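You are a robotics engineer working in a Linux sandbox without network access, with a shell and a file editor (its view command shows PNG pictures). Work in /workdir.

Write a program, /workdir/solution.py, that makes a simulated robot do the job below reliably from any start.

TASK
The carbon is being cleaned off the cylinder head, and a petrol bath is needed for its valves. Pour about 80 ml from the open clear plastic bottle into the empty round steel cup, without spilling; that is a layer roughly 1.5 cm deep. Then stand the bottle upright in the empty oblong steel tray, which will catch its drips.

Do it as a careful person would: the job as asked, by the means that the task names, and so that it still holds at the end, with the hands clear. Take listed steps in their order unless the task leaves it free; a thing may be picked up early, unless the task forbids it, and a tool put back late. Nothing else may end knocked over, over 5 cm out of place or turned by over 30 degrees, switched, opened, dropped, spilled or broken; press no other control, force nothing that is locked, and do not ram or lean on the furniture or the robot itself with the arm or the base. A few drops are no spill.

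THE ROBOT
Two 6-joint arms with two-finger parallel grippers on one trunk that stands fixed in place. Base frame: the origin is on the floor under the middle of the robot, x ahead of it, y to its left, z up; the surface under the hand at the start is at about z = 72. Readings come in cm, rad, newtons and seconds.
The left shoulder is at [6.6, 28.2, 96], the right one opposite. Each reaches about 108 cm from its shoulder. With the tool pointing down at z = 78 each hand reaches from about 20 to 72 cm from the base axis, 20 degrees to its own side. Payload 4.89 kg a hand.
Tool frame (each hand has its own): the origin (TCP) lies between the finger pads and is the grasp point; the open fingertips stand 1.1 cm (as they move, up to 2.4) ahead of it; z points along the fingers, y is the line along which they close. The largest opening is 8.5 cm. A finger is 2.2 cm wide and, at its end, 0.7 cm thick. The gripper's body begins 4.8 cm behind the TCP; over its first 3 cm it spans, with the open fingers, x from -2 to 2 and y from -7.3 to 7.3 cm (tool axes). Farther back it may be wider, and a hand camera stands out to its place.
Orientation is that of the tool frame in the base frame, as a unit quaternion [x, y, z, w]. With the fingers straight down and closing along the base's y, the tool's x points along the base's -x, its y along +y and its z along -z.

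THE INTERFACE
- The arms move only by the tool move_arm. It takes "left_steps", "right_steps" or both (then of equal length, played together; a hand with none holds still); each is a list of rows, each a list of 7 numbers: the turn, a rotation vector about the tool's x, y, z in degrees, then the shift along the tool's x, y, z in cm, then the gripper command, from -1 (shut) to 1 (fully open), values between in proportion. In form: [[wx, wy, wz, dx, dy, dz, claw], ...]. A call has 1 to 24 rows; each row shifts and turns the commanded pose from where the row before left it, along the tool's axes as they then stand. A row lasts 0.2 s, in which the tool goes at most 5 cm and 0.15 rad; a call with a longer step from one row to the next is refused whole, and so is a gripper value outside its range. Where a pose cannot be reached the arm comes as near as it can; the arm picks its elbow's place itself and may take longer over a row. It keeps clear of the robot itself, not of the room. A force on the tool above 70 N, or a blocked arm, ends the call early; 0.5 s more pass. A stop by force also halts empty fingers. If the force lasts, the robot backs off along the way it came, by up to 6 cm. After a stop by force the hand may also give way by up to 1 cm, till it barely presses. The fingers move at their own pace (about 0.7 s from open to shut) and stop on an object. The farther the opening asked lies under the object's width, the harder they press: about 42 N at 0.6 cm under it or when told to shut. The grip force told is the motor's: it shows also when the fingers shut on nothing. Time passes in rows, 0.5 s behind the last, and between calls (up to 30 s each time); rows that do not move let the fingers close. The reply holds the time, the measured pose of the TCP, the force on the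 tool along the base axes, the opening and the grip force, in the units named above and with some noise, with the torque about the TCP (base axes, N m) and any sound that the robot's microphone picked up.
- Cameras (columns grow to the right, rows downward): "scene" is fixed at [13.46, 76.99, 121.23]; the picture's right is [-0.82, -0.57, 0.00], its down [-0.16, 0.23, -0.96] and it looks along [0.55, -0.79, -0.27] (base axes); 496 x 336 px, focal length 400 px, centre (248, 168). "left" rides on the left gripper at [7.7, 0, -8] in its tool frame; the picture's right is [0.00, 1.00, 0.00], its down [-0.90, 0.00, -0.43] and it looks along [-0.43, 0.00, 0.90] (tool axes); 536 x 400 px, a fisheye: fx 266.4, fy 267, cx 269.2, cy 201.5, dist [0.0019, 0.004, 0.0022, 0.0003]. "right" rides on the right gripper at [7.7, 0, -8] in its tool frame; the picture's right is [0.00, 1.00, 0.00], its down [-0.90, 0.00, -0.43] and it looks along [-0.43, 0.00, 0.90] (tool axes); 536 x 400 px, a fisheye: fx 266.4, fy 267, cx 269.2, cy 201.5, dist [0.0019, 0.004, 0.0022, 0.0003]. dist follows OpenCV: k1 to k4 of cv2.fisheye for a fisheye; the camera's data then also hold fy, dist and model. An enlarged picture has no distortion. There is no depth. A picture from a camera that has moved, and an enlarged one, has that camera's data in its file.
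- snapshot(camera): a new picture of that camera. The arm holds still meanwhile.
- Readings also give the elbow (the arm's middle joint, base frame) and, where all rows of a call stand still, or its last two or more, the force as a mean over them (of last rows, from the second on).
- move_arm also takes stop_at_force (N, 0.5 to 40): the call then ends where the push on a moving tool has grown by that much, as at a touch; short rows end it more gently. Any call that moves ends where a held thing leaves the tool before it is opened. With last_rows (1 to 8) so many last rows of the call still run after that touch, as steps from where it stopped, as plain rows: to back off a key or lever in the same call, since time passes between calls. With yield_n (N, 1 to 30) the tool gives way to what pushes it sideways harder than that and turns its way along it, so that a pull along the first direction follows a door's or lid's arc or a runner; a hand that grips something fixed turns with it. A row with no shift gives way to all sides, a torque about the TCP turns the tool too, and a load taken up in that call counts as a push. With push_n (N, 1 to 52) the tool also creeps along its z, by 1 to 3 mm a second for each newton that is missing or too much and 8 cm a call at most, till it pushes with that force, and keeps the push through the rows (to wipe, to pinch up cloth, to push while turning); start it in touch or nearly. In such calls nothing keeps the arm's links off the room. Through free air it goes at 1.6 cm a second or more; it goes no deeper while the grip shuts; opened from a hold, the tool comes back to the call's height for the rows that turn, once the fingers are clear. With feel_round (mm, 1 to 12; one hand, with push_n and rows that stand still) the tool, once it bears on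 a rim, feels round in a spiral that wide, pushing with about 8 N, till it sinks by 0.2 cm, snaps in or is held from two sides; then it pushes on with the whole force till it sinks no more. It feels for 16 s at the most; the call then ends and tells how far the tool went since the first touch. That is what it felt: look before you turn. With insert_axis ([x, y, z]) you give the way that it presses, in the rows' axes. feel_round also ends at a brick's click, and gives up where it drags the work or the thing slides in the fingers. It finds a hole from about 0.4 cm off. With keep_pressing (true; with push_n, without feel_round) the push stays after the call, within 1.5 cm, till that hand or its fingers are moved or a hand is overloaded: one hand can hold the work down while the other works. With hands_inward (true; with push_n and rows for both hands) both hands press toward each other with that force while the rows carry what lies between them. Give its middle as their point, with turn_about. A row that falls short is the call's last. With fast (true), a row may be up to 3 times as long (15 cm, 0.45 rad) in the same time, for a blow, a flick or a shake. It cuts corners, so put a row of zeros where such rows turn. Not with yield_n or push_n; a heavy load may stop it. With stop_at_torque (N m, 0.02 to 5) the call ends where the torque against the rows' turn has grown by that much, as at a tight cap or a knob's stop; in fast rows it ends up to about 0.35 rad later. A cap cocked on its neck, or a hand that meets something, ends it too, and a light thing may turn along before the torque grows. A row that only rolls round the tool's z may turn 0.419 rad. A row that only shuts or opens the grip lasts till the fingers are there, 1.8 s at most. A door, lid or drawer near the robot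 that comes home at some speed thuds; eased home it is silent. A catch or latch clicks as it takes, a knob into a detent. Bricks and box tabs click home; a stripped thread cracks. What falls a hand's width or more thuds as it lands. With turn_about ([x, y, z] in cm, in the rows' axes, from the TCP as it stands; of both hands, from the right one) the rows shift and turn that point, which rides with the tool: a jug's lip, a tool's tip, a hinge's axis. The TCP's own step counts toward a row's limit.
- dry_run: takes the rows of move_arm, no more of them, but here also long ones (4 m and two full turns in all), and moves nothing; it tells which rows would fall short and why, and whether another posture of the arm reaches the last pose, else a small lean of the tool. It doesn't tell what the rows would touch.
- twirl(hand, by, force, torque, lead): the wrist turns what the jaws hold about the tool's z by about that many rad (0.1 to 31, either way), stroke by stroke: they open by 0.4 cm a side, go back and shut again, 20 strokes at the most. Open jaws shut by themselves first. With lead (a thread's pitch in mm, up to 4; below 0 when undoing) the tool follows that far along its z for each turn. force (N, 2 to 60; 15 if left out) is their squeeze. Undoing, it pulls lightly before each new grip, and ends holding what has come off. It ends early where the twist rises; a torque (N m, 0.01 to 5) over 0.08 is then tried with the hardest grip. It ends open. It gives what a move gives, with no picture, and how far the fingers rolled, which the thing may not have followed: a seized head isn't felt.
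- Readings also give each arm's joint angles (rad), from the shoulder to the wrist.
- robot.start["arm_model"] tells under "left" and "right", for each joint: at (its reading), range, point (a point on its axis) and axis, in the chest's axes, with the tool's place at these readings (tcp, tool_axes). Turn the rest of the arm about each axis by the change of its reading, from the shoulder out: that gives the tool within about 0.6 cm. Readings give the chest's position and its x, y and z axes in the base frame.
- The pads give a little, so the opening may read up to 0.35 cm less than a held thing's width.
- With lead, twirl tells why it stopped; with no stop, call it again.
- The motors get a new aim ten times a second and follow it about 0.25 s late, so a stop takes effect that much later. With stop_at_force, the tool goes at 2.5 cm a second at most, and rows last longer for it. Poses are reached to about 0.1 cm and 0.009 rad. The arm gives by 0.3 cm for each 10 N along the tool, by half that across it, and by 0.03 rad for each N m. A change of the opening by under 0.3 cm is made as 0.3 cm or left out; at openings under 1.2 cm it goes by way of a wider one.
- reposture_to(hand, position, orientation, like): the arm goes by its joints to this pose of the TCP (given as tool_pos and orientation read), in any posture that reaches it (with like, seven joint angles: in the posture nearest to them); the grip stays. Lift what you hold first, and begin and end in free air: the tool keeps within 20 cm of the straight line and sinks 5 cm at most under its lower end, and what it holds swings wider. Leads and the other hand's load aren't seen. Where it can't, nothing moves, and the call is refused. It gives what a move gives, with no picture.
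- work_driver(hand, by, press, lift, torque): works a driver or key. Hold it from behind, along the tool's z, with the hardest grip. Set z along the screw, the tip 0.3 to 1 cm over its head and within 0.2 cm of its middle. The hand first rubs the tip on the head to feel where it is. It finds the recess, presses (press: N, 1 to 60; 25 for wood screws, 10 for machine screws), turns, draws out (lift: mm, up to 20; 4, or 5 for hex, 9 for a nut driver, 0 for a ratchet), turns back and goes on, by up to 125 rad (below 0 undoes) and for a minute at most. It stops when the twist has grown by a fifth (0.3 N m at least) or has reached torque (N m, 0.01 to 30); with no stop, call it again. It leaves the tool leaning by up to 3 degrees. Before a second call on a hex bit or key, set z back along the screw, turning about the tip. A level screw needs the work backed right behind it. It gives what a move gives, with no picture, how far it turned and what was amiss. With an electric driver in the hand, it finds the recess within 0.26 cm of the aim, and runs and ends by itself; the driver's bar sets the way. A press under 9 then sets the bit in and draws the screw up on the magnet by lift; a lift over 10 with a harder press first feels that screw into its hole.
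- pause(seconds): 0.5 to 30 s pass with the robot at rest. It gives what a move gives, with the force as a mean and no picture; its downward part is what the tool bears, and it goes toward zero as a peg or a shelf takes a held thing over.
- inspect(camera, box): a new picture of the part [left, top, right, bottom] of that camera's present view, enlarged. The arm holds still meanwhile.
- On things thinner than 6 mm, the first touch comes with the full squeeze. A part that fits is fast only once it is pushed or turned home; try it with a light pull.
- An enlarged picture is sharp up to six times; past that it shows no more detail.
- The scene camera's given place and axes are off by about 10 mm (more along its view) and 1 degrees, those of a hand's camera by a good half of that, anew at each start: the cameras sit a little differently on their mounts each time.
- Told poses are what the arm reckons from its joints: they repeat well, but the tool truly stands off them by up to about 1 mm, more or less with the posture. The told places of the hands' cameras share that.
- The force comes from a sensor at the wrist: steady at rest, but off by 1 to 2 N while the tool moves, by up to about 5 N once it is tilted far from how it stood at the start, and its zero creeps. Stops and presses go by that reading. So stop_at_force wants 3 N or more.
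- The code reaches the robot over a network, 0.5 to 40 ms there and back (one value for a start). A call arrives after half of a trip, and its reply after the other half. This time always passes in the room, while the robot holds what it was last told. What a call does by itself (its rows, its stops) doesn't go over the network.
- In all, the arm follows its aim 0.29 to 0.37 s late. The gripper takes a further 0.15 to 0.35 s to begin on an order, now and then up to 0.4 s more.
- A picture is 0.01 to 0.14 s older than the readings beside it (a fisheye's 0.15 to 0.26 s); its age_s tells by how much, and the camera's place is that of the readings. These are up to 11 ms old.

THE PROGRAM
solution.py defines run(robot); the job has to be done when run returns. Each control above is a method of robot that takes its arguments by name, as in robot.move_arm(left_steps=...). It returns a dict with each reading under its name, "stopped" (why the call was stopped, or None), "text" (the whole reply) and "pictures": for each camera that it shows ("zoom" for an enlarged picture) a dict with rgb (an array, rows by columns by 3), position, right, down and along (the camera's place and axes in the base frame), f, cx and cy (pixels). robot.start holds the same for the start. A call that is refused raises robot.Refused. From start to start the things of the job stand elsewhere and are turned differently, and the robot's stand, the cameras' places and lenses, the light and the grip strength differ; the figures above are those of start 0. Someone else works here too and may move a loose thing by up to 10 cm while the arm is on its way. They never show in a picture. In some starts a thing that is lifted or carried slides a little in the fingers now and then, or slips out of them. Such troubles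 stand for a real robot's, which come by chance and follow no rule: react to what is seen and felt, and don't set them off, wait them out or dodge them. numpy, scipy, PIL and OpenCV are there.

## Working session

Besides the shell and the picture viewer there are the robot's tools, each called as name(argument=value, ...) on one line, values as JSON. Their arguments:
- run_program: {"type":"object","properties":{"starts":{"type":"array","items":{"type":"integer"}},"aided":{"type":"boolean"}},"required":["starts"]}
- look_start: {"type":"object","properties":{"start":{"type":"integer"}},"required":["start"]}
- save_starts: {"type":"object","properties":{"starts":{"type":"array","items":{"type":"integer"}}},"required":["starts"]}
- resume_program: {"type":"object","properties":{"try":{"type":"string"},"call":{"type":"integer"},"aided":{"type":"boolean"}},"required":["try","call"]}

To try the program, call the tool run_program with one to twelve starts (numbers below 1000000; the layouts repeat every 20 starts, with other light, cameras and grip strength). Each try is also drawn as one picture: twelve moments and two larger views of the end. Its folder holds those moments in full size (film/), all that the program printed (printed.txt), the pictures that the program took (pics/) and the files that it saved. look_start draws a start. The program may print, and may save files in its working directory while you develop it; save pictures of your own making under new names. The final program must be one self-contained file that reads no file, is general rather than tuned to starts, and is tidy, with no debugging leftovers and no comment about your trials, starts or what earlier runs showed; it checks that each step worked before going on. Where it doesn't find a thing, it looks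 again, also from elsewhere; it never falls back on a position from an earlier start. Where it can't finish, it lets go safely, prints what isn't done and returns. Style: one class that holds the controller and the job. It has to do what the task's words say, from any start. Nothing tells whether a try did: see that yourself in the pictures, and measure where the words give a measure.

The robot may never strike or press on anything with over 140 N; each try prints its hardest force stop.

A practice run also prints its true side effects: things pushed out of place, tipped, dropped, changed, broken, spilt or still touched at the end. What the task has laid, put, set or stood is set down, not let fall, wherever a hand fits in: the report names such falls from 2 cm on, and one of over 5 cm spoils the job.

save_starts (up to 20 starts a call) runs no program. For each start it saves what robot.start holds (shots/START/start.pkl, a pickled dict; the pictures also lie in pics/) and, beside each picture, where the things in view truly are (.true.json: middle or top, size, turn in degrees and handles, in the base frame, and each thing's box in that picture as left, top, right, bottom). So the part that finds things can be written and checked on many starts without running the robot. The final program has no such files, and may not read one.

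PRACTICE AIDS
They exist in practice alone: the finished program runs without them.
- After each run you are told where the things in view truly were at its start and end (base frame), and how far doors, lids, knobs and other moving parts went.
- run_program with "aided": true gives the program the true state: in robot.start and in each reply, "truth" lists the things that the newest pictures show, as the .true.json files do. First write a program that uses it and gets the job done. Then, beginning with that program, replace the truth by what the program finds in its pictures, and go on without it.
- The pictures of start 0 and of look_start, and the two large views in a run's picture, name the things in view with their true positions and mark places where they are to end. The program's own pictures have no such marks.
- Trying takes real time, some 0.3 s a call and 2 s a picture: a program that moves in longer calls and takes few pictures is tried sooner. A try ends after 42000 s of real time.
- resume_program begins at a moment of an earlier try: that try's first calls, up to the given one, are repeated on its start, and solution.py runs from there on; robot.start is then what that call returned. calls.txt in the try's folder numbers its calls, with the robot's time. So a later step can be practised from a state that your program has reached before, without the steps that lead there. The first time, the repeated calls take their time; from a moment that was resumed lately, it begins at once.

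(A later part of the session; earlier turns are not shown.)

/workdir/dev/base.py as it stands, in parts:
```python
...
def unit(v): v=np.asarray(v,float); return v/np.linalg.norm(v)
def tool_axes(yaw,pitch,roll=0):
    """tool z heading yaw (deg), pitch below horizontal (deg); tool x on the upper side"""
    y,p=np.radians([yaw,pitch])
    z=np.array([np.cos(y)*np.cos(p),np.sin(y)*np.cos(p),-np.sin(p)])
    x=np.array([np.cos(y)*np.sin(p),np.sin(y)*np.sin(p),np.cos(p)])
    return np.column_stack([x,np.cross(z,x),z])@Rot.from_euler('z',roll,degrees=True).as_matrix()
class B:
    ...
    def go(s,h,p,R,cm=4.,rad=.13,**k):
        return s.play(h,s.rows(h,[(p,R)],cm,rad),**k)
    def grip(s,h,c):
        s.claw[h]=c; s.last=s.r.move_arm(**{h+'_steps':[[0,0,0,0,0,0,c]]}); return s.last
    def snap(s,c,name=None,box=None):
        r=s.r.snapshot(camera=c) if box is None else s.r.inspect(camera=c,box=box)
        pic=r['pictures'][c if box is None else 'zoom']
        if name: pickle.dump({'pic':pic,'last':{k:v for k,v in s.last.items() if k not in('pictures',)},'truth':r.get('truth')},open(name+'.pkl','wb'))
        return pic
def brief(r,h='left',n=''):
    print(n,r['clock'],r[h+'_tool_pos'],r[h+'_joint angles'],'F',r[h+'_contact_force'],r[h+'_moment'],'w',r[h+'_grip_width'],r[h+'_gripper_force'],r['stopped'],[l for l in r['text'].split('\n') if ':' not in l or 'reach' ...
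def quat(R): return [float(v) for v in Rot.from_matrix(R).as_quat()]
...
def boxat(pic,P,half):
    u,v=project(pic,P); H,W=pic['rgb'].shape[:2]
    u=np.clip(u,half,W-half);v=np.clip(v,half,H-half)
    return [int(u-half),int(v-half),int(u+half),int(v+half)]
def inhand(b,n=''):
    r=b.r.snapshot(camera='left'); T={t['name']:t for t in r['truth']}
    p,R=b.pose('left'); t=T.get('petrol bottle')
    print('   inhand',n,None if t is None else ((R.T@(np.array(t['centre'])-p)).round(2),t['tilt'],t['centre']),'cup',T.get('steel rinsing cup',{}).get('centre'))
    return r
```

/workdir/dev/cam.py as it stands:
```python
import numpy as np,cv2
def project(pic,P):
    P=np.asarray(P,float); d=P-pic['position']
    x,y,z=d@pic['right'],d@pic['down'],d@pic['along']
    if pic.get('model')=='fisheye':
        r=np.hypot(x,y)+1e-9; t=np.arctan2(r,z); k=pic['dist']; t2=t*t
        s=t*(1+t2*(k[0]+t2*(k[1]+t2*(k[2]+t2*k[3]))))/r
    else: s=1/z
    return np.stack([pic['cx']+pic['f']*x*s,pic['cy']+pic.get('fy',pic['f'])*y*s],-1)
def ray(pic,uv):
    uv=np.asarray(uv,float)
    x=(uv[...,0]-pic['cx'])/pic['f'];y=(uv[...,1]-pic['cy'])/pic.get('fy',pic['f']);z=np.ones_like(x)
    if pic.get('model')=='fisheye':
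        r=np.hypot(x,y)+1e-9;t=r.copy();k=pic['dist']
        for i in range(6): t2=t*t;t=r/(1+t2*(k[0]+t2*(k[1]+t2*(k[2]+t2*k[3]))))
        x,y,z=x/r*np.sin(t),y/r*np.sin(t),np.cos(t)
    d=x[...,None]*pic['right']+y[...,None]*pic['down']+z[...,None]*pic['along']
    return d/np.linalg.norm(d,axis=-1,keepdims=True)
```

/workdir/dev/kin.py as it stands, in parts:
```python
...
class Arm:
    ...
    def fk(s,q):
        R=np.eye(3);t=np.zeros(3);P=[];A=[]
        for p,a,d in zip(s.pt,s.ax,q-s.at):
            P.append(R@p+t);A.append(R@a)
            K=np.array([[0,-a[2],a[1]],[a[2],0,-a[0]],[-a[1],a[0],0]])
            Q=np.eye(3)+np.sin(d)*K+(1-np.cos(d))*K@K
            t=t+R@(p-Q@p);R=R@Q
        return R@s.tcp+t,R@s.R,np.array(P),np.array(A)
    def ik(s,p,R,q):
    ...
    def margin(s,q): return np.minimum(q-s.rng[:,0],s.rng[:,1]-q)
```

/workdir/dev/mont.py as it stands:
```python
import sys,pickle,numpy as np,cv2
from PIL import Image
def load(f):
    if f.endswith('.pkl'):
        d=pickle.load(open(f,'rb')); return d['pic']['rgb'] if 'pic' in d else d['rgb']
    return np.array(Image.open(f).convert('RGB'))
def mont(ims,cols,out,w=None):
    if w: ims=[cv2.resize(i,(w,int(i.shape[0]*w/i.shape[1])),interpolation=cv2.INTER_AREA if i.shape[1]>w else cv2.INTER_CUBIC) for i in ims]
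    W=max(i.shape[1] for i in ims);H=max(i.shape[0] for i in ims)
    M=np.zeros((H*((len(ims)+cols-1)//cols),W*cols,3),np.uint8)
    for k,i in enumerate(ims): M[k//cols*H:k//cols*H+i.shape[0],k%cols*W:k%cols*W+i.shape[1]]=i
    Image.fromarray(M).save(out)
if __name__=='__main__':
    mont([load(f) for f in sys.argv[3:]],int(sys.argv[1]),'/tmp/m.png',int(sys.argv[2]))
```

View /tmp/m.png

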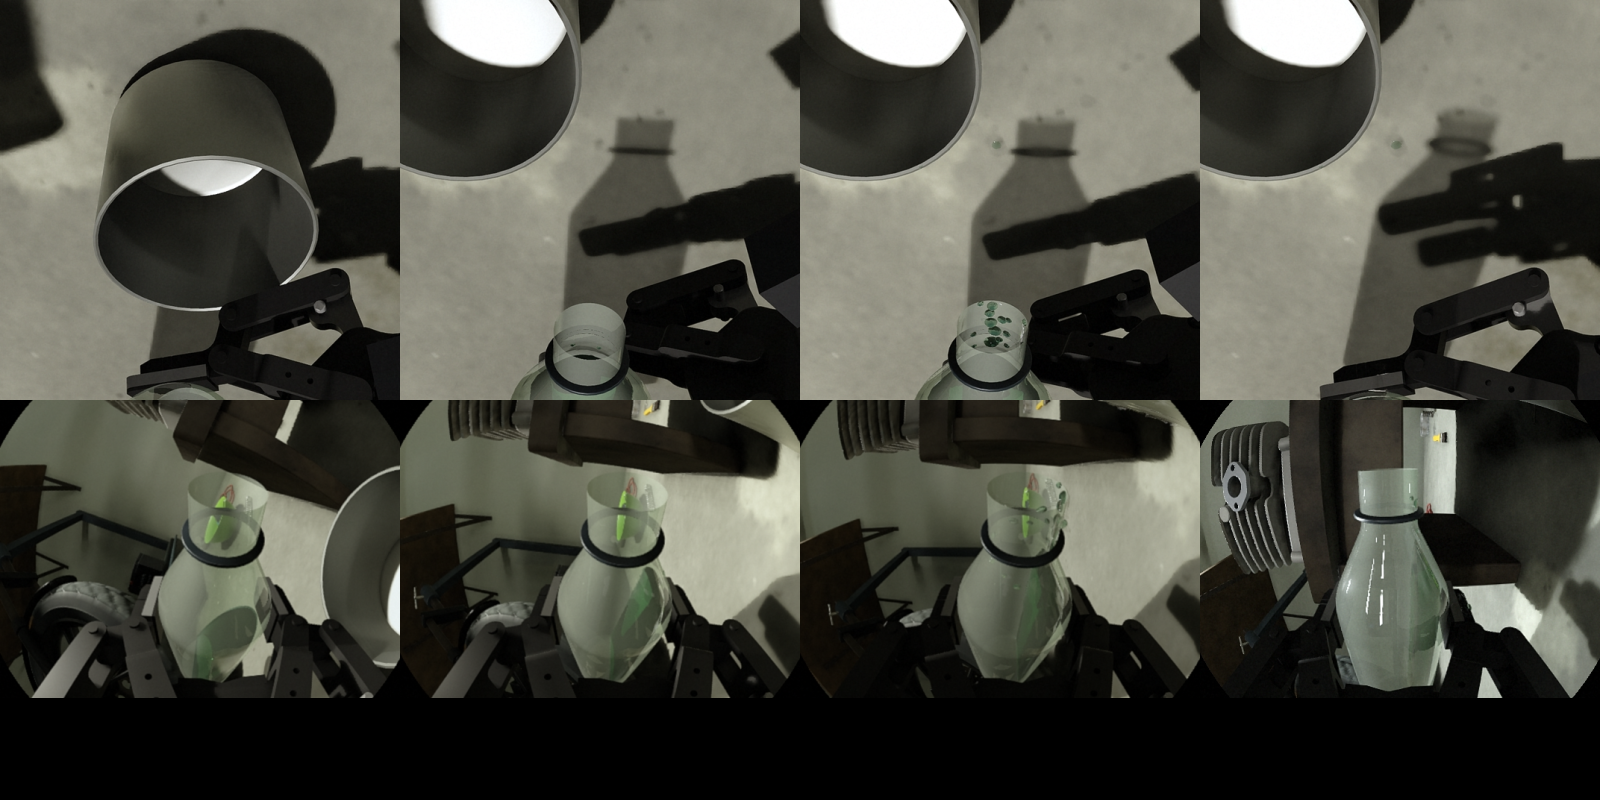

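```bash
cd /workdir; cat >> dev/base.py <<'E'
def hand_cloud():
    P=[]
    for s in(-1,1):
        P+=[(x,s*y,z) for x in(-1.2,1.2) for y in(3,4.6) for z in(2.2,0,-2)]
        P+=[(x,s*y,z) for x in(-2,2) for y,z in((5.5,-2.5),(6.8,-4),(6.8,-6),(6.5,-8),(3,-5),(0,-5))]
    a=np.arange(12)*np.pi/6
    for z in(-7.8,-11,-15,-20,-25,-30): P+=[(5.2*np.cos(t),5.2*np.sin(t),z) for t in a]
    P+=[(x,y,z) for x in(6.2,10.2) for y in(-2,2) for z in(-7.3,-11.3)]
    return np.array(P,float)
def bottle_cloud(al,L):
    bt=np.array([np.cos(np.radians(al)),0,-np.sin(np.radians(al))]);e1=np.array([0,1.,0]);e2=np.cross(bt,e1)
    s=np.r_[np.arange(0,6.1,.5),np.arange(7,20.1,1)];r=np.interp(s,[0,1.7,5.8],[1.35,1.6,3.15]);a=np.arange(16)*np.pi/8
    return np.array([(L-si)*bt+ri*(np.cos(t)*e1+np.sin(t)*e2) for si,ri in zip(s,r) for t in a]),bt
E
cat > dev/e4.py <<'E'
def run(robot):
    b=B(robot)
    T={t['name']:t for t in robot.start['truth']}
    bot=np.array(T['petrol bottle']['centre']);cup=np.array(T['steel rinsing cup']['centre'])
    W={56.11:4.6,56.35:0}.get(robot.start['left_tool_pos'][0],5.2)
    r=b.go('right',[45,-25,120],tool_axes(0,90,180))
    al=20;R=tool_axes(-10,al)
    b.last=r=robot.reposture_to(hand='left',position=[70,26,116],orientation=quat(R),like=[0,.3,0,1.5,0,-1.57,0])
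    g=np.array([bot[0],bot[1],103.8])
    b.go('left',g-R[:,2]*7,R)
    brief(b.go('left',g,R,cm=1.5))
    b.grip('left',2*W/8.5-1); b.last=robot.pause(seconds=.6); brief(b.last,n=W)
    brief(b.go('left',g+[0,0,12],R,cm=2)); inhand(b)
    brief(b.go('left',[cup[0]-6,cup[1]+7,116],R,cm=3)); inhand(b)
    bc,bt=bottle_cloud(al,7.2);C=np.vstack([bc,hand_cloud()])
    psi=-85 if cup[1]>22 else -95;phi=50
    def pose(th,extra=0):
        d=np.array([np.cos(np.radians(psi)),np.sin(np.radians(psi)),0])
        Q=Rot.from_rotvec(np.cross([0,0,1],d)*np.radians(th)).as_matrix()@tool_axes(psi+phi,al)
        ax=Q@bt; dn=unit(-np.array([0,0,1.])+ax*ax[2])
        p=np.array([cup[0],cup[1],79.5])-d*.8-1.25*dn-7.2*ax
        W=p+C@Q.T; rr=np.hypot(*(W[:,:2]-cup[:2]).T)
        need=np.where(rr<5.6,80.7,np.maximum(74,80.7-(rr-5.6)*3))
        h=(need-W[:,2]).max()+extra
        print('   lip h',th,round(h,2))
        return p+[0,0,h],Q
    brief(b.go('left',*pose(30,8),cm=3))
    Ro=tool_axes(80,75,180); look=Ro@unit([-.43,0,.9]); cp=np.array([cup[0],cup[1],76])-look*30
    brief(b.go('right',cp-Ro@[7.7,0,-8],Ro),'right')
    p0=b.snap('right','r0'); bx=boxat(p0,cup+[0,0,3],70)
    brief(b.go('left',*pose(60,1),cm=2,rad=.1))
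    for th in [80,86,89,90,91,92,93,94,95,96,98]:
        b.go('left',*pose(th),cm=.5,rad=.015 if th>80 else .05)
        if th in(91,93): b.snap('right',f'flow{th}',bx)
        b.last=robot.pause(seconds=2); brief(b.last,n=th)
        r=inhand(b); pickle.dump({'pic':r['pictures']['left'],'last':{k:v for k,v in r.items() if k!='pictures'}},open(f'l{th}.pkl','wb'))
        b.snap('right',f'r{th}',bx)
    brief(b.go('left',*pose(75),cm=1,rad=.06)); b.snap('right','r99',bx); b.snap('left','l99')
    brief(b.go('left',*pose(30,8),cm=3)); inhand(b);b.snap('right','r100',bx)
    b.go('right',[45,-40,120],tool_axes(0,90,180))
    tray=np.array(T['wash tray']['top']);R=tool_axes(-45,al)
    brief(b.go('left',tray+[0,0,28],R,cm=3)); inhand(b)
    brief(b.go('left',tray+[0,0,14.5],R,cm=2))
    brief(b.go('left',tray+[0,0,11],R,cm=.3,stop_at_force=4)); inhand(b)
    b.grip('left',1);p,R=b.pose('left')
    brief(b.go('left',p-R[:,2]*10,R,cm=2));brief(b.go('left',p-R[:,2]*10+[0,0,15],R,cm=3))
E
cat dev/base.py dev/e4.py > solution.py
```

```text
(no output)
```

run_program(starts=[0,6], aided=true)

```text
start 0: the program ran to its end; ended at 89 s after 75 calls; force stops 0; side effects: none; picture: runs/005_start0/film.png
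truly, at the start (base frame, cm): petrol bottle middle [96.6, 21.1, 101.0], turned -90.0 degrees; steel rinsing cup middle [65.2, 29.7, 75.8], turned -21.0 degrees; wash tray top [51.0, -11.0, 72.3], turned -88.0 degrees; cylinder head middle [85.0, 18.3, 96.0], turned -90.0 degrees; T-handle scraper middle [83.2, 4.9, 91.4], turned 177.0 degrees; steel wash tray middle [51.0, -11.0, 74.1], turned -90.0 degrees; bottle cap middle [50.0, 33.0, 72.8], turned -90.0 degrees; cream-handled pick middle [83.5, 2.3, 91.3], turned -6.0 degrees; narrow oily rag middle [81.7, -15.4, 90.1], its own corners [[74.1, -16.5, 88.7], [81.2, -23.1, 89.6], [88.7, -14.7, 92.1], [81.3, -8.1, 91.6]], 76% lying open; small rag middle [79.8, -25.3, 89.8], its own corners [[73.7, -22.3, 89.1], [75.9, -29.7, 87.7], [85.9, -28.4, 90.9], [84.0, -20.5, 90.1]], 79% lying open
truly, at the end (base frame, cm): petrol bottle middle [51.1, -10.9, 82.4], turned -124.0 degrees; steel rinsing cup middle [65.2, 29.7, 75.8], turned -21.0 degrees; wash tray top [51.0, -11.0, 72.3], turned -88.0 degrees; steel wash tray middle [51.0, -11.0, 74.1], turned -90.0 degrees; T-handle scraper middle [83.2, 4.9, 91.4], turned 177.0 degrees; cream-handled pick middle [83.5, 2.3, 91.3], turned -6.0 degrees; narrow oily rag middle [81.7, -15.4, 90.1], its own corners [[74.1, -16.5, 88.7], [81.2, -23.1, 89.6], [88.7, -14.7, 92.1], [81.3, -8.1, 91.6]], 76% lying open; small rag middle [79.8, -25.3, 89.8], its own corners [[73.7, -22.3, 89.1], [75.9, -29.7, 87.7], [85.9, -28.4, 90.9], [84.0, -20.5, 90.1]], 79% lying open; split pin middle [72.7, 10.5, 72.1], turned -152.0 degrees
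truly, parts that move: scooter wheel turns from 0 (shut) to 360 (open) degrees: 0 at the start, 0 to 0 on the way, 0 at the end
 1.826, 0.068, -2.066, -1.539] F [0.3, 2.5, -1.4] [-0.22, -0.03, -0.28] w 5.35 35.9 None []
   inhand  (array([-2.68, -0.06,  1.17]), 95, [64.5, 40.5, 83.7]) cup [65.2, 29.7, 75.8]
   lip h 95 2.2
95 59.7 [64.48, 37.52, 83.53] [0.049, 0.529, 0.0, 1.829, 0.077, -2.079, -1.545] F [0.7, 2.8, -1.1] [-0.26, 0.04, -0.28] w 5.35 35.9 None []
   inhand  (array([-2.65, -0.05,  1.15]), 95, [64.4, 40.4, 83.7]) cup [65.2, 29.7, 75.8]
   lip h 96 2.12
96 63.3 [64.49, 37.51, 83.69] [0.056, 0.532, 0.0, 1.822, 0.073, -2.1, -1.56] F [0.7, 2.1, -1.4] [-0.16, -0.02, -0.21] w 5.35 35.3 None []
   inhand  (array([-2.65, -0.02,  1.17]), 97, [64.4, 40.4, 83.9]) cup [65.2, 29.7, 75.8]
   lip h 98 1.96
98 67.0 [64.54, 37.43, 83.64] [0.066, 0.543, 0.0, 1.813, 0.073, -2.126, -1.576] F [0.9, 2.4, -1.0] [-0.2, 0.03, -0.21] w 5.35 35.3 None []
   inhand  (array([-2.65,  0.03,  1.14]), 98, [64.4, 40.3, 83.9]) cup [65.2, 29.7, 75.8]
   lip h 75 4.16
 69.1 [64.52, 37.69, 83.04] [-0.082, 0.469, 0.0, 1.871, 0.021, -1.752, -1.361] F [0.4, 1.8, -0.6] [-0.22, 0.03, -0.2] w 5.35 35.3 None []
   lip h 30 21.19
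 71.2 [64.67, 35.13, 95.14] [-0.34, 0.278, 0.0, 1.833, -0.236, -1.019, -0.97] F [-1.2, 1.0, -0.9] [-0.13, -0.14, -0.1] w 5.35 34.8 None []
   inhand  (array([-2.65, -0.03,  1.14]), 30, [64.7, 36.5, 92.6]) cup [65.2, 29.7, 75.8]
 79.5 [50.89, -11.04, 100.09] [0.618, 0.33, 0.0, 1.731, 0.136, -1.414, -0.059] F [-0.9, 0.4, 0.2] [0.06, 0.06, 0.03] w 5.35 35.2 None []
   inhand  (array([-2.65, -0.11,  1.16]), 1, [51.1, -11.1, 97.2]) cup [65.2, 29.7, 75.8]
 81.5 [51.07, -10.93, 86.84] [0.614, 0.524, 0.0, 1.854, 0.452, -1.408, -0.061] F [-1.4, -0.2, 0.4] [0.12, 0.04, 0.16] w 5.35 35.2 None []
STOP stopped in row 8 (left hand): the force on the tool changed by as much as was asked; the commanded pose now lies on the row's line, as far along as the tool got
 83.6 [51.01, -10.99, 85.27] [0.614, 0.552, 0.0, 1.864, 0.494, -1.408, -0.059] F [-1.4, -0.1, 0.7] [0.06, 0.02, 0.14] w 5.35 35.3 stopped in row 8 (left hand): the force on the tool changed by as much as was asked; the commanded pose now lies on the row's line, as far along as the tool got []
   inhand  (array([-2.63, -0.05,  1.17]), 0, [51.2, -11.1, 82.4]) cup [65.2, 29.7, 75.8]
 86.9 [44.27, -4.31, 88.74] [0.571, 0.318, 0.0, 2.121, 0.504, -1.37, -0.079] F [-1.2, 0.1, 0.2] [0.02, -0.04, 0.1] w 8.52 0.0 None []
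 88.7 [44.33, -4.32, 103.74] [0.572, 0.079, 0.0, 1.937, 0.082, -1.37, -0.079] F [-1.6, 0.5, 0.0] [-0.03, -0.08, 0.08] w 8.52 0.1 None []

start 6: the program ran to its end; ended at 89 s after 75 calls; force stops 0; side effects: none; picture: runs/005_start6/film.png
truly, at the start (base frame, cm): petrol bottle middle [96.6, 21.1, 101.0], turned -90.0 degrees; steel rinsing cup middle [66.7, 17.9, 75.8], turned -62.0 degrees; wash tray top [51.0, -11.0, 72.3], turned -88.0 degrees; cylinder head middle [85.0, 18.3, 96.0], turned -90.0 degrees
truly, at the end (base frame, cm): petrol bottle middle [51.2, -11.3, 82.4], turned -120.0 degrees; steel rinsing cup middle [66.7, 17.9, 75.8], turned -62.0 degrees; wash tray top [51.0, -11.0, 72.3], turned -89.0 degrees; steel wash tray middle [51.0, -11.0, 74.1], turned -90.0 degrees; T-handle scraper middle [83.2, 4.9, 91.4], turned 177.0 degrees; cream-handled pick middle [83.5, 2.3, 91.3], turned -6.0 degrees; narrow oily rag middle [81.7, -15.4, 90.1], its own corners [[74.1, -16.5, 88.7], [81.2, -23.1, 89.6], [88.7, -14.7, 92.1], [81.3, -8.1, 91.6]], 76% lying open; small rag middle [79.8, -25.3, 89.8], its own corners [[73.7, -22.3, 89.1], [75.9, -29.7, 87.7], [85.9, -28.4, 90.9], [84.0, -20.5, 90.1]], 79% lying open; split pin middle [72.7, 10.5, 72.1], turned -152.0 degrees
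0.009, -2.079, -1.527] F [-0.2, 0.9, -3.1] [-0.04, -0.22, -0.06] w 5.43 32.8 None []
   inhand  (array([-2.73,  0.12,  0.86]), 93, [67.5, 28.6, 83.7]) cup [66.7, 17.9, 75.8]
   lip h 95 2.2
95 61.1 [67.32, 25.69, 83.56] [0.237, 0.618, 0.0, 1.669, -0.003, -2.089, -1.534] F [0.7, 1.1, -3.2] [-0.06, -0.17, -0.04] w 5.43 32.4 None []
   inhand  (array([-2.77,  0.05,  0.95]), 94, [67.5, 28.6, 83.8]) cup [66.7, 17.9, 75.8]
   lip h 96 2.12
96 64.7 [67.44, 25.73, 83.68] [0.243, 0.621, 0.0, 1.662, -0.005, -2.105, -1.548] F [0.3, 1.8, -3.0] [-0.09, -0.2, -0.15] w 5.43 32.5 None []
   inhand  (array([-2.74,  0.05,  0.91]), 95, [67.6, 28.6, 84.0]) cup [66.7, 17.9, 75.8]
   lip h 98 1.96
98 68.5 [67.34, 25.66, 83.71] [0.253, 0.628, 0.0, 1.658, 0.002, -2.133, -1.567] F [0.4, 1.5, -2.6] [-0.06, -0.16, -0.09] w 5.43 32.8 None []
   inhand  (array([-2.72,  0.06,  0.92]), 97, [67.5, 28.5, 84.1]) cup [66.7, 17.9, 75.8]
   lip h 75 4.16
 70.6 [67.41, 25.92, 83.0] [0.124, 0.564, 0.0, 1.712, -0.052, -1.78, -1.342] F [0.8, 1.3, -2.0] [-0.17, -0.05, -0.07] w 5.43 32.2 None []
   lip h 30 21.19
 72.9 [67.16, 23.39, 95.05] [-0.112, 0.38, 0.0, 1.689, -0.257, -1.054, -0.929] F [3.3, -0.8, -2.5] [-0.07, 0.14, -0.06] w 5.43 32.5 None []
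   inhand  (array([-2.82,  0.03,  0.92]), 29, [67.2, 24.9, 92.5]) cup [66.7, 17.9, 75.8]
 79.8 [51.07, -11.06, 100.31] [0.62, 0.33, 0.0, 1.724, 0.133, -1.421, -0.058] F [3.6, 0.0, -3.0] [-0.23, 0.0, -0.26] w 5.43 31.9 None []
   inhand  (array([-2.82,  0.01,  0.77]), 3, [50.9, -10.9, 97.4]) cup [66.7, 17.9, 75.8]
 81.8 [51.04, -11.0, 86.76] [0.618, 0.525, 0.0, 1.854, 0.459, -1.419, -0.058] F [3.6, 0.7, -1.2] [-0.1, 0.16, -0.34] w 5.43 31.6 None []
STOP stopped in row 8 (left hand): the force on the tool changed by as much as was asked; the commanded pose now lies on the row's line, as far along as the tool got
 83.9 [51.04, -11.05, 85.4] [0.614, 0.552, 0.0, 1.857, 0.482, -1.403, -0.056] F [3.7, 0.4, -1.1] [-0.12, 0.11, -0.3] w 5.43 32.2 stopped in row 8 (left hand): the force on the tool changed by as much as was asked; the commanded pose now lies on the row's line, as far along as the tool got []
   inhand  (array([-2.79, -0.02,  0.8 ]), 3, [50.9, -10.9, 82.5]) cup [66.7, 17.9, 75.8]
 86.9 [44.41, -4.34, 88.83] [0.567, 0.318, 0.0, 2.121, 0.51, -1.36, -0.073] F [3.4, 0.0, -2.0] [-0.21, 0.02, -0.25] w 8.52 0.1 None []
 88.5 [44.44, -4.32, 103.8] [0.565, 0.077, 0.0, 1.939, 0.086, -1.36, -0.073] F [4.1, -0.2, -1.9] [-0.17, 0.06, -0.32] w 8.52 0.0 None []
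```

```bash
cd /workdir/runs; python3 ../dev/mont.py 4 400 005_start0/r86.pkl 005_start0/flow93.pkl 005_start0/r95.pkl 005_start0/r100.pkl 005_start0/l86.pkl 005_start0/l93.pkl 005_start0/l96.pkl 005_start0/l99.pkl; python3 -c "
from PIL import Image
im=Image.open('/tmp/m.png'); im.crop((0,0,1600,700)).save('/tmp/m.png')"
```

```text
(no output)
```

View /tmp/m.png

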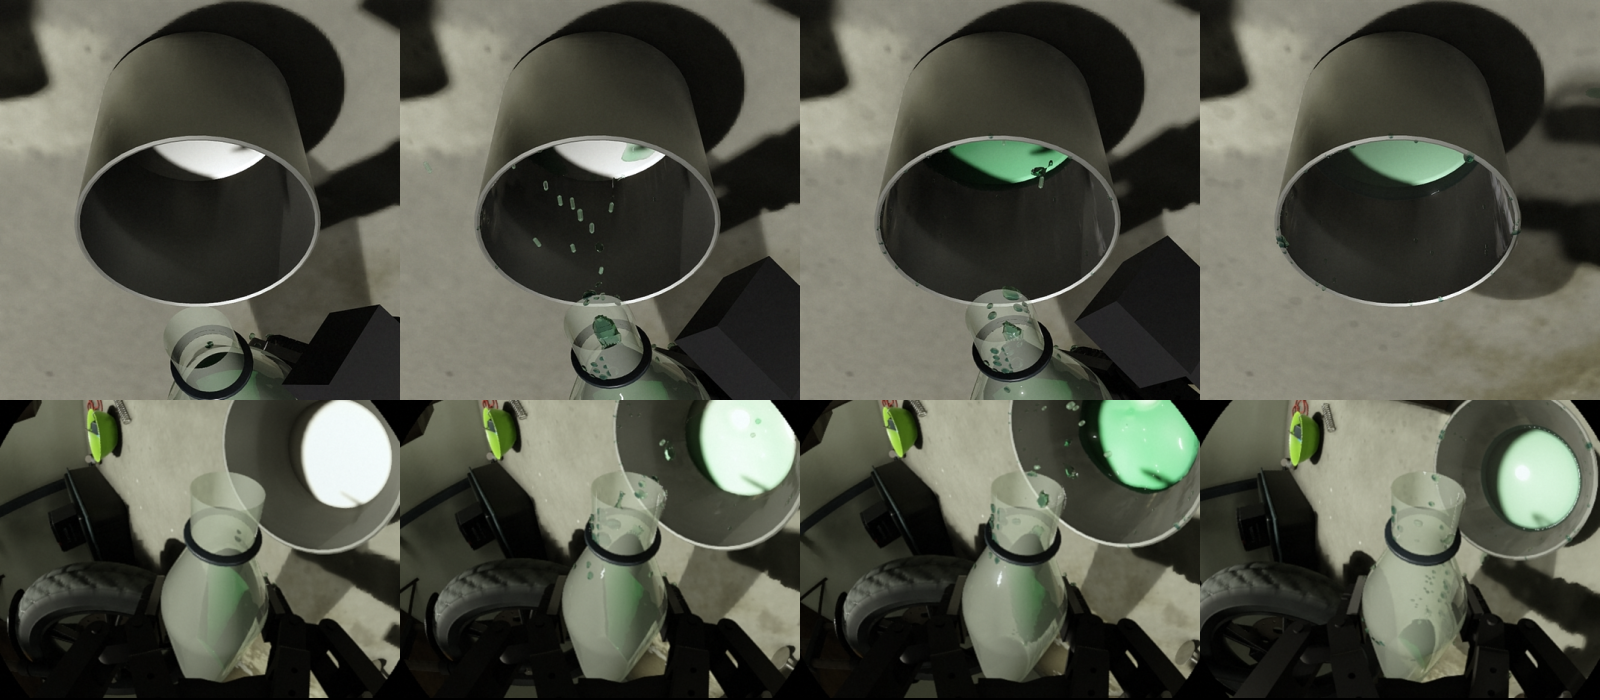

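```bash
cd /workdir; cat > /tmp/t.py <<'E'
import sys; sys.path.insert(0,'/workdir/dev')
from mont import *
ims=[]
for s,names in [(0,['r90','r92','r94','r96','r98','r100']),(6,['r90','r92','r94','r96','r98','r100'])]:
  for n in names:
    im=load(f'runs/005_start{s}/{n}.pkl')[150:430,80:450]
    im=(255*np.clip(im/130.,0,1)**.7).astype(np.uint8).copy()
    cv2.putText(im,n,(5,15),0,.5,(255,0,0))
    ims.append(im)
mont(ims,4,'/tmp/m.png')
E
python3 /tmp/t.py; ls -la --time-style=full-iso runs/005_start0/pics | awk '{print $7,$9}' | sed -n '5p;$p'; ls -ld --time-style=full-iso runs/* | awk '{print $7,$9}'
```

```text
00:00:00.000000000 000_left.png
00:00:00.000000000 085_left.png
14:37:12.598294647 runs/002_start0
14:41:34.414302742 runs/003_start0
14:50:51.182319956 runs/004_start0
14:49:57.834318307 runs/004_start6
15:05:05.382346367 runs/005_start0
15:04:21.638345015 runs/005_start6
```

View /tmp/m.png

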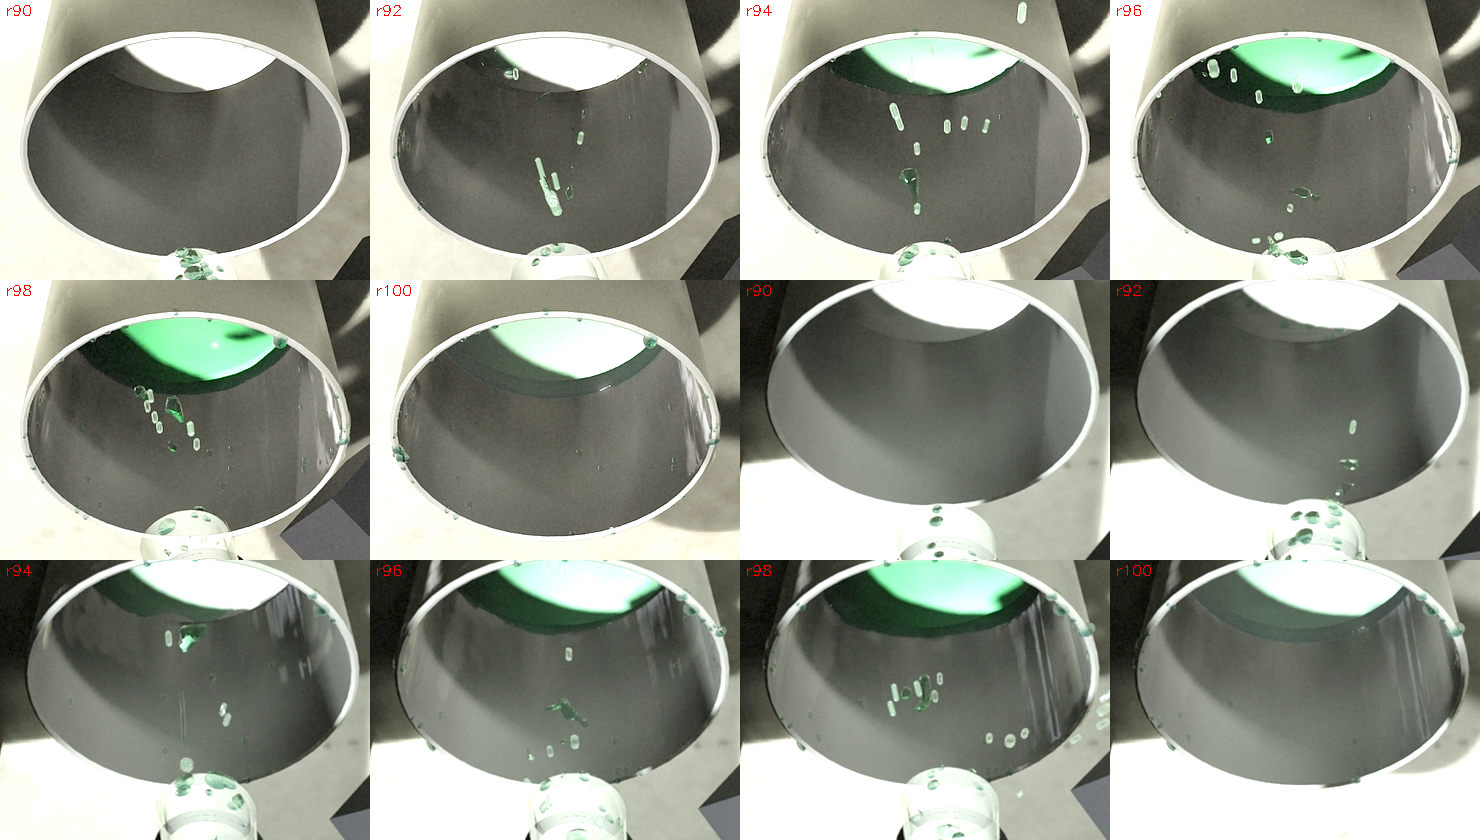

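```bash
cd /workdir; cat > /tmp/t.py <<'E'
import sys; sys.path.insert(0,'/workdir/dev')
from cam import *; from mont import *; import json
np.set_printoptions(precision=2,suppress=True,linewidth=170)
def top(pic,z,x0=0,x1=115,y0=-45,y1=85,k=5):
    y,x=np.meshgrid(np.arange(y1,y0,-1/k),np.arange(x1,x0,-1/k))
    uv=project(pic,np.stack([x,y,0*x+z],-1)).astype(np.float32)
    im=cv2.remap(pic['rgb'],uv[...,0],uv[...,1],cv2.INTER_LINEAR)
    im=(255*(im/255.)**.7).astype(np.uint8)
    for xx in range(0,115,10):
        cv2.putText(im,str(xx),(2,int((x1-xx)*k)+4),0,.4,(255,0,0))
        for yy in range(-40,85,10): cv2.drawMarker(im,(int((y1-yy)*k),int((x1-xx)*k)),(255,0,0),cv2.MARKER_CROSS,4)
    for yy in range(-40,85,10): cv2.putText(im,str(yy),(int((y1-yy)*k)-8,12),0,.4,(255,0,0))
    return im
a=pickle.load(open('runs/002_start0/a.pkl','rb'))['pic']
s=pickle.load(open('shots/17/start.pkl','rb'))['pictures']['left']
mont([top(a,72),top(s,72)],2,'/tmp/m.png')
E
python3 /tmp/t.py
```

```text
(no output)
```

View /tmp/m.png

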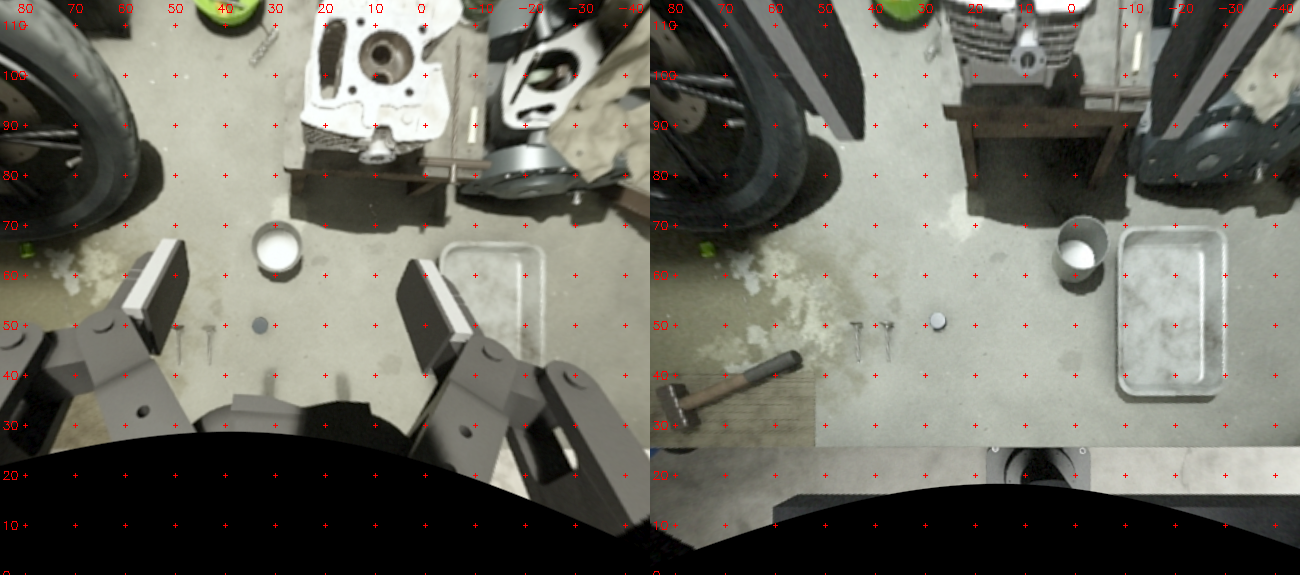

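```bash
cd /workdir; cat > /tmp/t.py <<'E'
import sys,time; sys.path.insert(0,'/workdir/dev')
from kin import *; from base import *
np.set_printoptions(precision=2,suppress=True,linewidth=200)
st=pickle.load(open('shots/0/start.pkl','rb'))
L=Arm(st,'left')
al=20
def seg(a,b,n): return np.linspace(a,b,n)
def body(arm,q):
    p,R,P,A=arm.fk(q); wc=p-24.2*R[:,2]
    upper=seg(P[1],P[2]+(P[1]-P[0]),7)
    fore=seg(P[2],P[3],7)
    hand=np.vstack([seg(P[3],P[4],3),seg(wc-R[:,2]*2,p,6),p+R@[8,0,-9]])
    return upper,fore,hand,P
def gap(a,b): return np.linalg.norm(a[:,None]-b[None],axis=2).min()
bt=np.array([np.cos(np.radians(al)),0,-np.sin(np.radians(al))])
def pose(cup,psi,phi,th):
    d=np.array([np.cos(np.radians(psi)),np.sin(np.radians(psi)),0])
    Q=Rot.from_rotvec(np.cross([0,0,1],d)*np.radians(th)).as_matrix()@tool_axes(psi+phi,al)
    ax=Q@bt; dn=unit(-np.array([0,0,1.])+ax*ax[2])
    h=np.interp(th,[30,60,75,95,110],[24,8,4.2,2.2,2])
    return np.array([cup[0],cup[1],79.5+h])-d*.8-1.25*dn-7.2*ax,Q
def score(cup,psi,phi):
    q=np.array([0,.5,1.9,0.1,-1.57,np.sign(phi)*-1]);m=9
    for th in(30,60,85,106):
        p,Q=pose(cup,psi,phi,th); q=L.ik(p,Q,q)
        if q is None: return -9
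        u,f,h,P=body(L,q)
        c=min(gap(h,u)-11,gap(h,seg([6,42,80],[6,42,98],4))-13,gap(np.vstack([h,f]),seg([0,0,80],[0,0,170],15))-9,
              np.hypot(np.maximum(h[:,0]-19,0),np.maximum(h[:,2]-80,0)).min()-6)
        m=min(m,L.margin(q).min(),-q[4]-.3,q[4]+2.8,q[2]-.3,c/20)
    return m
for y in [40,30,20,10,0]:
    row=[]
    for x in [27,32,38,46,55,62,68]:
        lo=-95 if x>58 else -135 if x<50 else -110
        best=max((score((x,y),psi,phi),psi,phi) for psi in range(lo,-20,10) for phi in (40,50,60))
        b2=max((score((x,y),psi,-phi),psi,-phi) for psi in range(-20,95,15) for phi in (50,))
        row.append(f'{best[0]:5.2f}/{best[1]}/{best[2]} ({b2[0]:.2f}/{b2[1]})')
    print(y,' | '.join(row))
E
time python3 /tmp/t.py
```

```text
40 -0.13/-25/60 (-0.41/-20) |  0.03/-25/60 (-0.27/-5) |  0.24/-25/50 (-0.18/10) |  0.38/-75/40 (0.22/70) |  0.54/-80/60 (0.30/85) |  0.63/-85/60 (0.35/85) |  0.70/-85/60 (0.39/85)
30 -0.10/-45/60 (-0.47/-20) |  0.10/-45/50 (-0.25/-20) |  0.25/-45/50 (-0.09/70) |  0.44/-85/40 (0.37/85) |  0.59/-90/60 (0.49/85) |  0.65/-95/60 (0.53/85) |  0.69/-95/60 (0.55/85)
20  0.01/-75/60 (-0.15/85) |  0.20/-65/40 (0.00/85) |  0.31/-105/40 (0.25/85) |  0.48/-105/50 (0.46/85) |  0.66/-100/60 (0.54/85) |  0.59/-95/60 (0.59/85) |  0.62/-95/60 (0.62/85)
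10  0.08/-85/40 (-0.06/55) |  0.27/-85/40 (0.17/85) |  0.46/-115/40 (0.38/55) |  0.57/-115/50 (0.54/70) |  0.67/-110/60 (0.63/70) |  0.43/-95/40 (0.63/70) |  0.46/-95/40 (0.61/70)
0  0.06/-95/40 (-0.07/85) |  0.24/-95/40 (0.15/70) |  0.45/-125/40 (0.39/70) |  0.61/-125/50 (0.62/55) |  0.49/-110/60 (0.55/55) |  0.36/-95/40 (0.54/70) |  0.38/-95/40 (0.49/70)
real	0m8.722s
user	0m8.818s
sys	0m0.048s
```

```bash
cd /workdir; cat > /tmp/t.py <<'E'
import sys; sys.path.insert(0,'/workdir/dev')
from cam import *; from mont import *
from scipy.optimize import least_squares
from scipy.ndimage import gaussian_filter1d as g1
np.set_printoptions(precision=2,suppress=True,linewidth=170)
def samp(pic,im,P):
    uv=project(pic,P).astype(np.float32); return cv2.remap(im,uv[...,0],uv[...,1],cv2.INTER_LINEAR)
def fit(pic,c,r,spans=(1.5,.8,.3,.15)):
    im=np.log(pic['rgb'].astype(np.float32).mean(2)+10); a=np.linspace(0,2*np.pi,90,endpoint=False); E=np.stack([np.cos(a),np.sin(a),0*a],1)
    for sp in spans:
        o=np.linspace(-sp,sp,81); P=c+E[:,None]*(r+o)[None,:,None]
        g=g1(samp(pic,im,P),max(.03/(o[1]-o[0]),.7),axis=1,order=1); k=g.argmax(1)
        D=ray(pic,project(pic,P[np.arange(90),k]))
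        def res(c):
            X=pic['position']+D*((c[2]-pic['position'][2])/D[:,2])[:,None]; return np.hypot(*(X-c)[:,:2].T)-r
        s=least_squares(res,c,loss='cauchy',f_scale=sp/8); c=s.x
    return c,s.fun
ims=[]
for s,c0 in[(0,[65.2,29.7,79.5]),(6,[66.7,17.9,79.5])]:
    pic=pickle.load(open(f'runs/005_start{s}/r86.pkl','rb'))['pic']
    c,f=fit(pic,np.array(c0),4.3); print(c,np.median(abs(f)),f[::6], pic['position'],pic['f'])
    v=c-pic['position']; a0=np.arctan2(v[1],v[0])
    a,d=np.meshgrid(a0+np.radians(np.linspace(-60,60,200)),np.arange(4,8.5,.02))
    for n in ['r86','r93','r94','r95','r96','r98','r99','r100']:
        p=pickle.load(open(f'runs/005_start{s}/{n}.pkl','rb'))['pic']
        im=samp(p,p['rgb'],c+np.stack([4.3*np.cos(a),4.3*np.sin(a),-d],-1)).astype(np.float32)
        ch=(im[...,1]-(im[...,0]+im[...,2])/2)/(im.mean(2)+5)
        A=(255*np.clip(im/130.,0,1)**.7).astype(np.uint8); Bm=np.repeat(np.clip(60+cv2.GaussianBlur(ch,(0,0),2)*700,0,255).astype(np.uint8)[...,None],3,2)
        for k in(5,6,7,8): A[int((k-4)/.02),::10]=(255,0,0);Bm[int((k-4)/.02),::10]=(255,0,0)
        ims.append(np.vstack([A,Bm]))
    ul=pickle.load(open(f'runs/005_start{s}/l99.pkl','rb'))['pic']; print('own',fit(ul,np.array(c0),4.3,(1,.5,.3,.15))[0])
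mont(ims,8,'/tmp/m.png')
E
python3 /tmp/t.py
```

```text
[65.3  29.58 80.65] 0.015534574476158802 [-0.01  0.01  0.03  0.02 -0.   -0.01 -0.01 -0.01  0.01  0.02  0.08  0.09  0.   -0.02 -0.02] [61.85 10.49 98.65] 960.0
own [64.82 29.5  78.84]
[66.46 16.97 80.32] 0.011207074304991682 [ 0.04  0.01 -0.   -0.01 -0.01 -0.    0.01  0.01 -0.   -0.03  0.06  0.05 -0.03 -0.   -0.04] [63.42 -1.33 98.74] 959.1
own [67.26 18.59 79.02]
```

View /tmp/m.png

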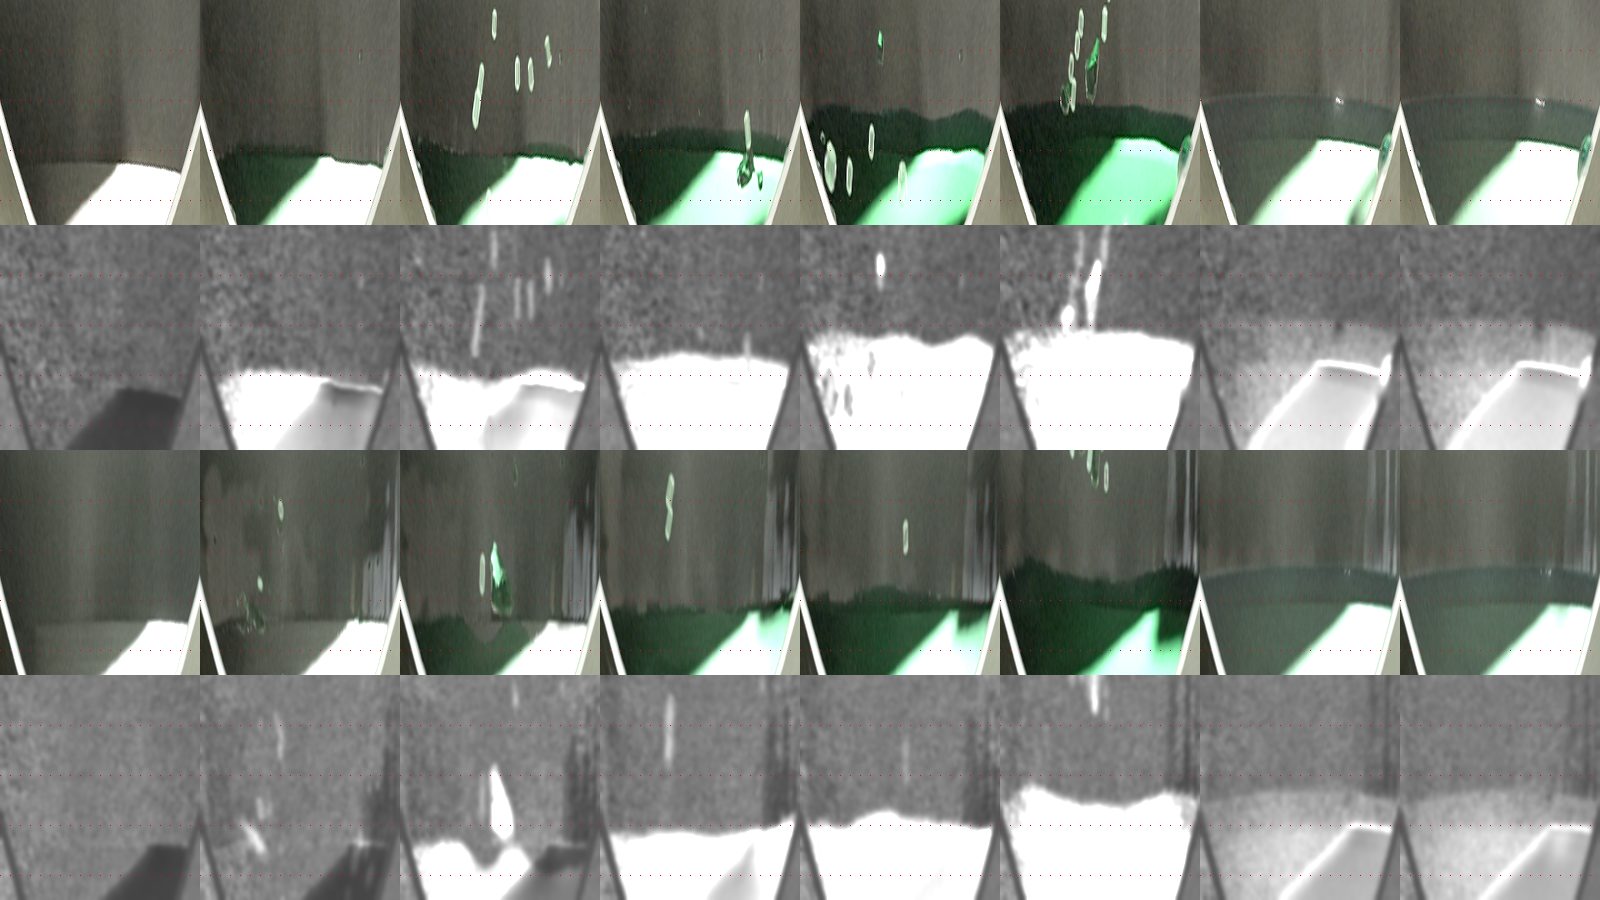

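```bash
cd /workdir; cat > /tmp/t2.py <<'E'
exec(open('/tmp/t.py').read().split("ims=[]")[0])
# cup radii: two-view consistency, and floor radius
for s,c0 in[(0,[65.2,29.7,79.5]),(6,[66.7,17.9,79.5])]:
    pic=pickle.load(open(f'runs/005_start{s}/r86.pkl','rb'))['pic']
    for r in(4.3,4.4,4.5):
        print(s,r,fit(pic,np.array(c0),r)[0])
    c,f=fit(pic,np.array(c0),4.4)
    a=np.linspace(0,2*np.pi,90,endpoint=False); E=np.stack([np.cos(a),np.sin(a),0*a],1); o=np.arange(-.2,.5,.03)
    print(np.median(samp(pic,pic['rgb'],c+E[:,None]*(4.4+o)[None,:,None]).mean(2),axis=0).round(0))
# finger-tip spread over starts says how far the hand cameras are off
E
python3 /tmp/t2.py
python3 - <<'E'
import sys; sys.path.insert(0,'/workdir/dev')
from cam import *; from mont import *
ims=[]
for s in range(20):
    p=pickle.load(open(f'/workdir/shots/{s}/start.pkl','rb'))['pictures']['scene']
    import json
    c=np.array([t for t in json.load(open(f'/workdir/shots/{s}/pics/000_scene.true.json'))['things'] if t['name']=='petrol bottle'][0]['centre'])
    v=c-p['position'];e=np.array([v[1],-v[0],0]);e/=np.linalg.norm(e)
    u,z=np.meshgrid(np.arange(-5,5,1/8),np.arange(12,-13,-1/12))
    uv=project(p,c+u[...,None]*e+z[...,None]*[0,0,1]).astype(np.float32)
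    ims.append((255*(cv2.remap(p['rgb'],uv[...,0],uv[...,1],cv2.INTER_CUBIC)/255.)**.6).astype(np.uint8))
mont(ims,20,'/tmp/m.png')
E
```

```text
0 4.3 [65.3  29.58 80.65]
0 4.4 [65.38 30.03 80.23]
0 4.5 [65.46 30.47 79.81]
[ 36.  36.  36.  36.  34.  33.  50.  98. 115. 127. 134. 130. 126. 121. 122.  79.  70.  70.  69.  70.  71.  72.  71.  72.]
6 4.3 [66.46 16.97 80.32]
6 4.4 [66.53 17.39 79.89]
6 4.5 [66.6  17.82 79.46]
[ 46.  46.  46.  46.  46.  47.  66. 102. 124. 134. 135. 135. 131. 109.  84.  76.  75.  75.  73.  73.  74.  72.  72.  73.]
```

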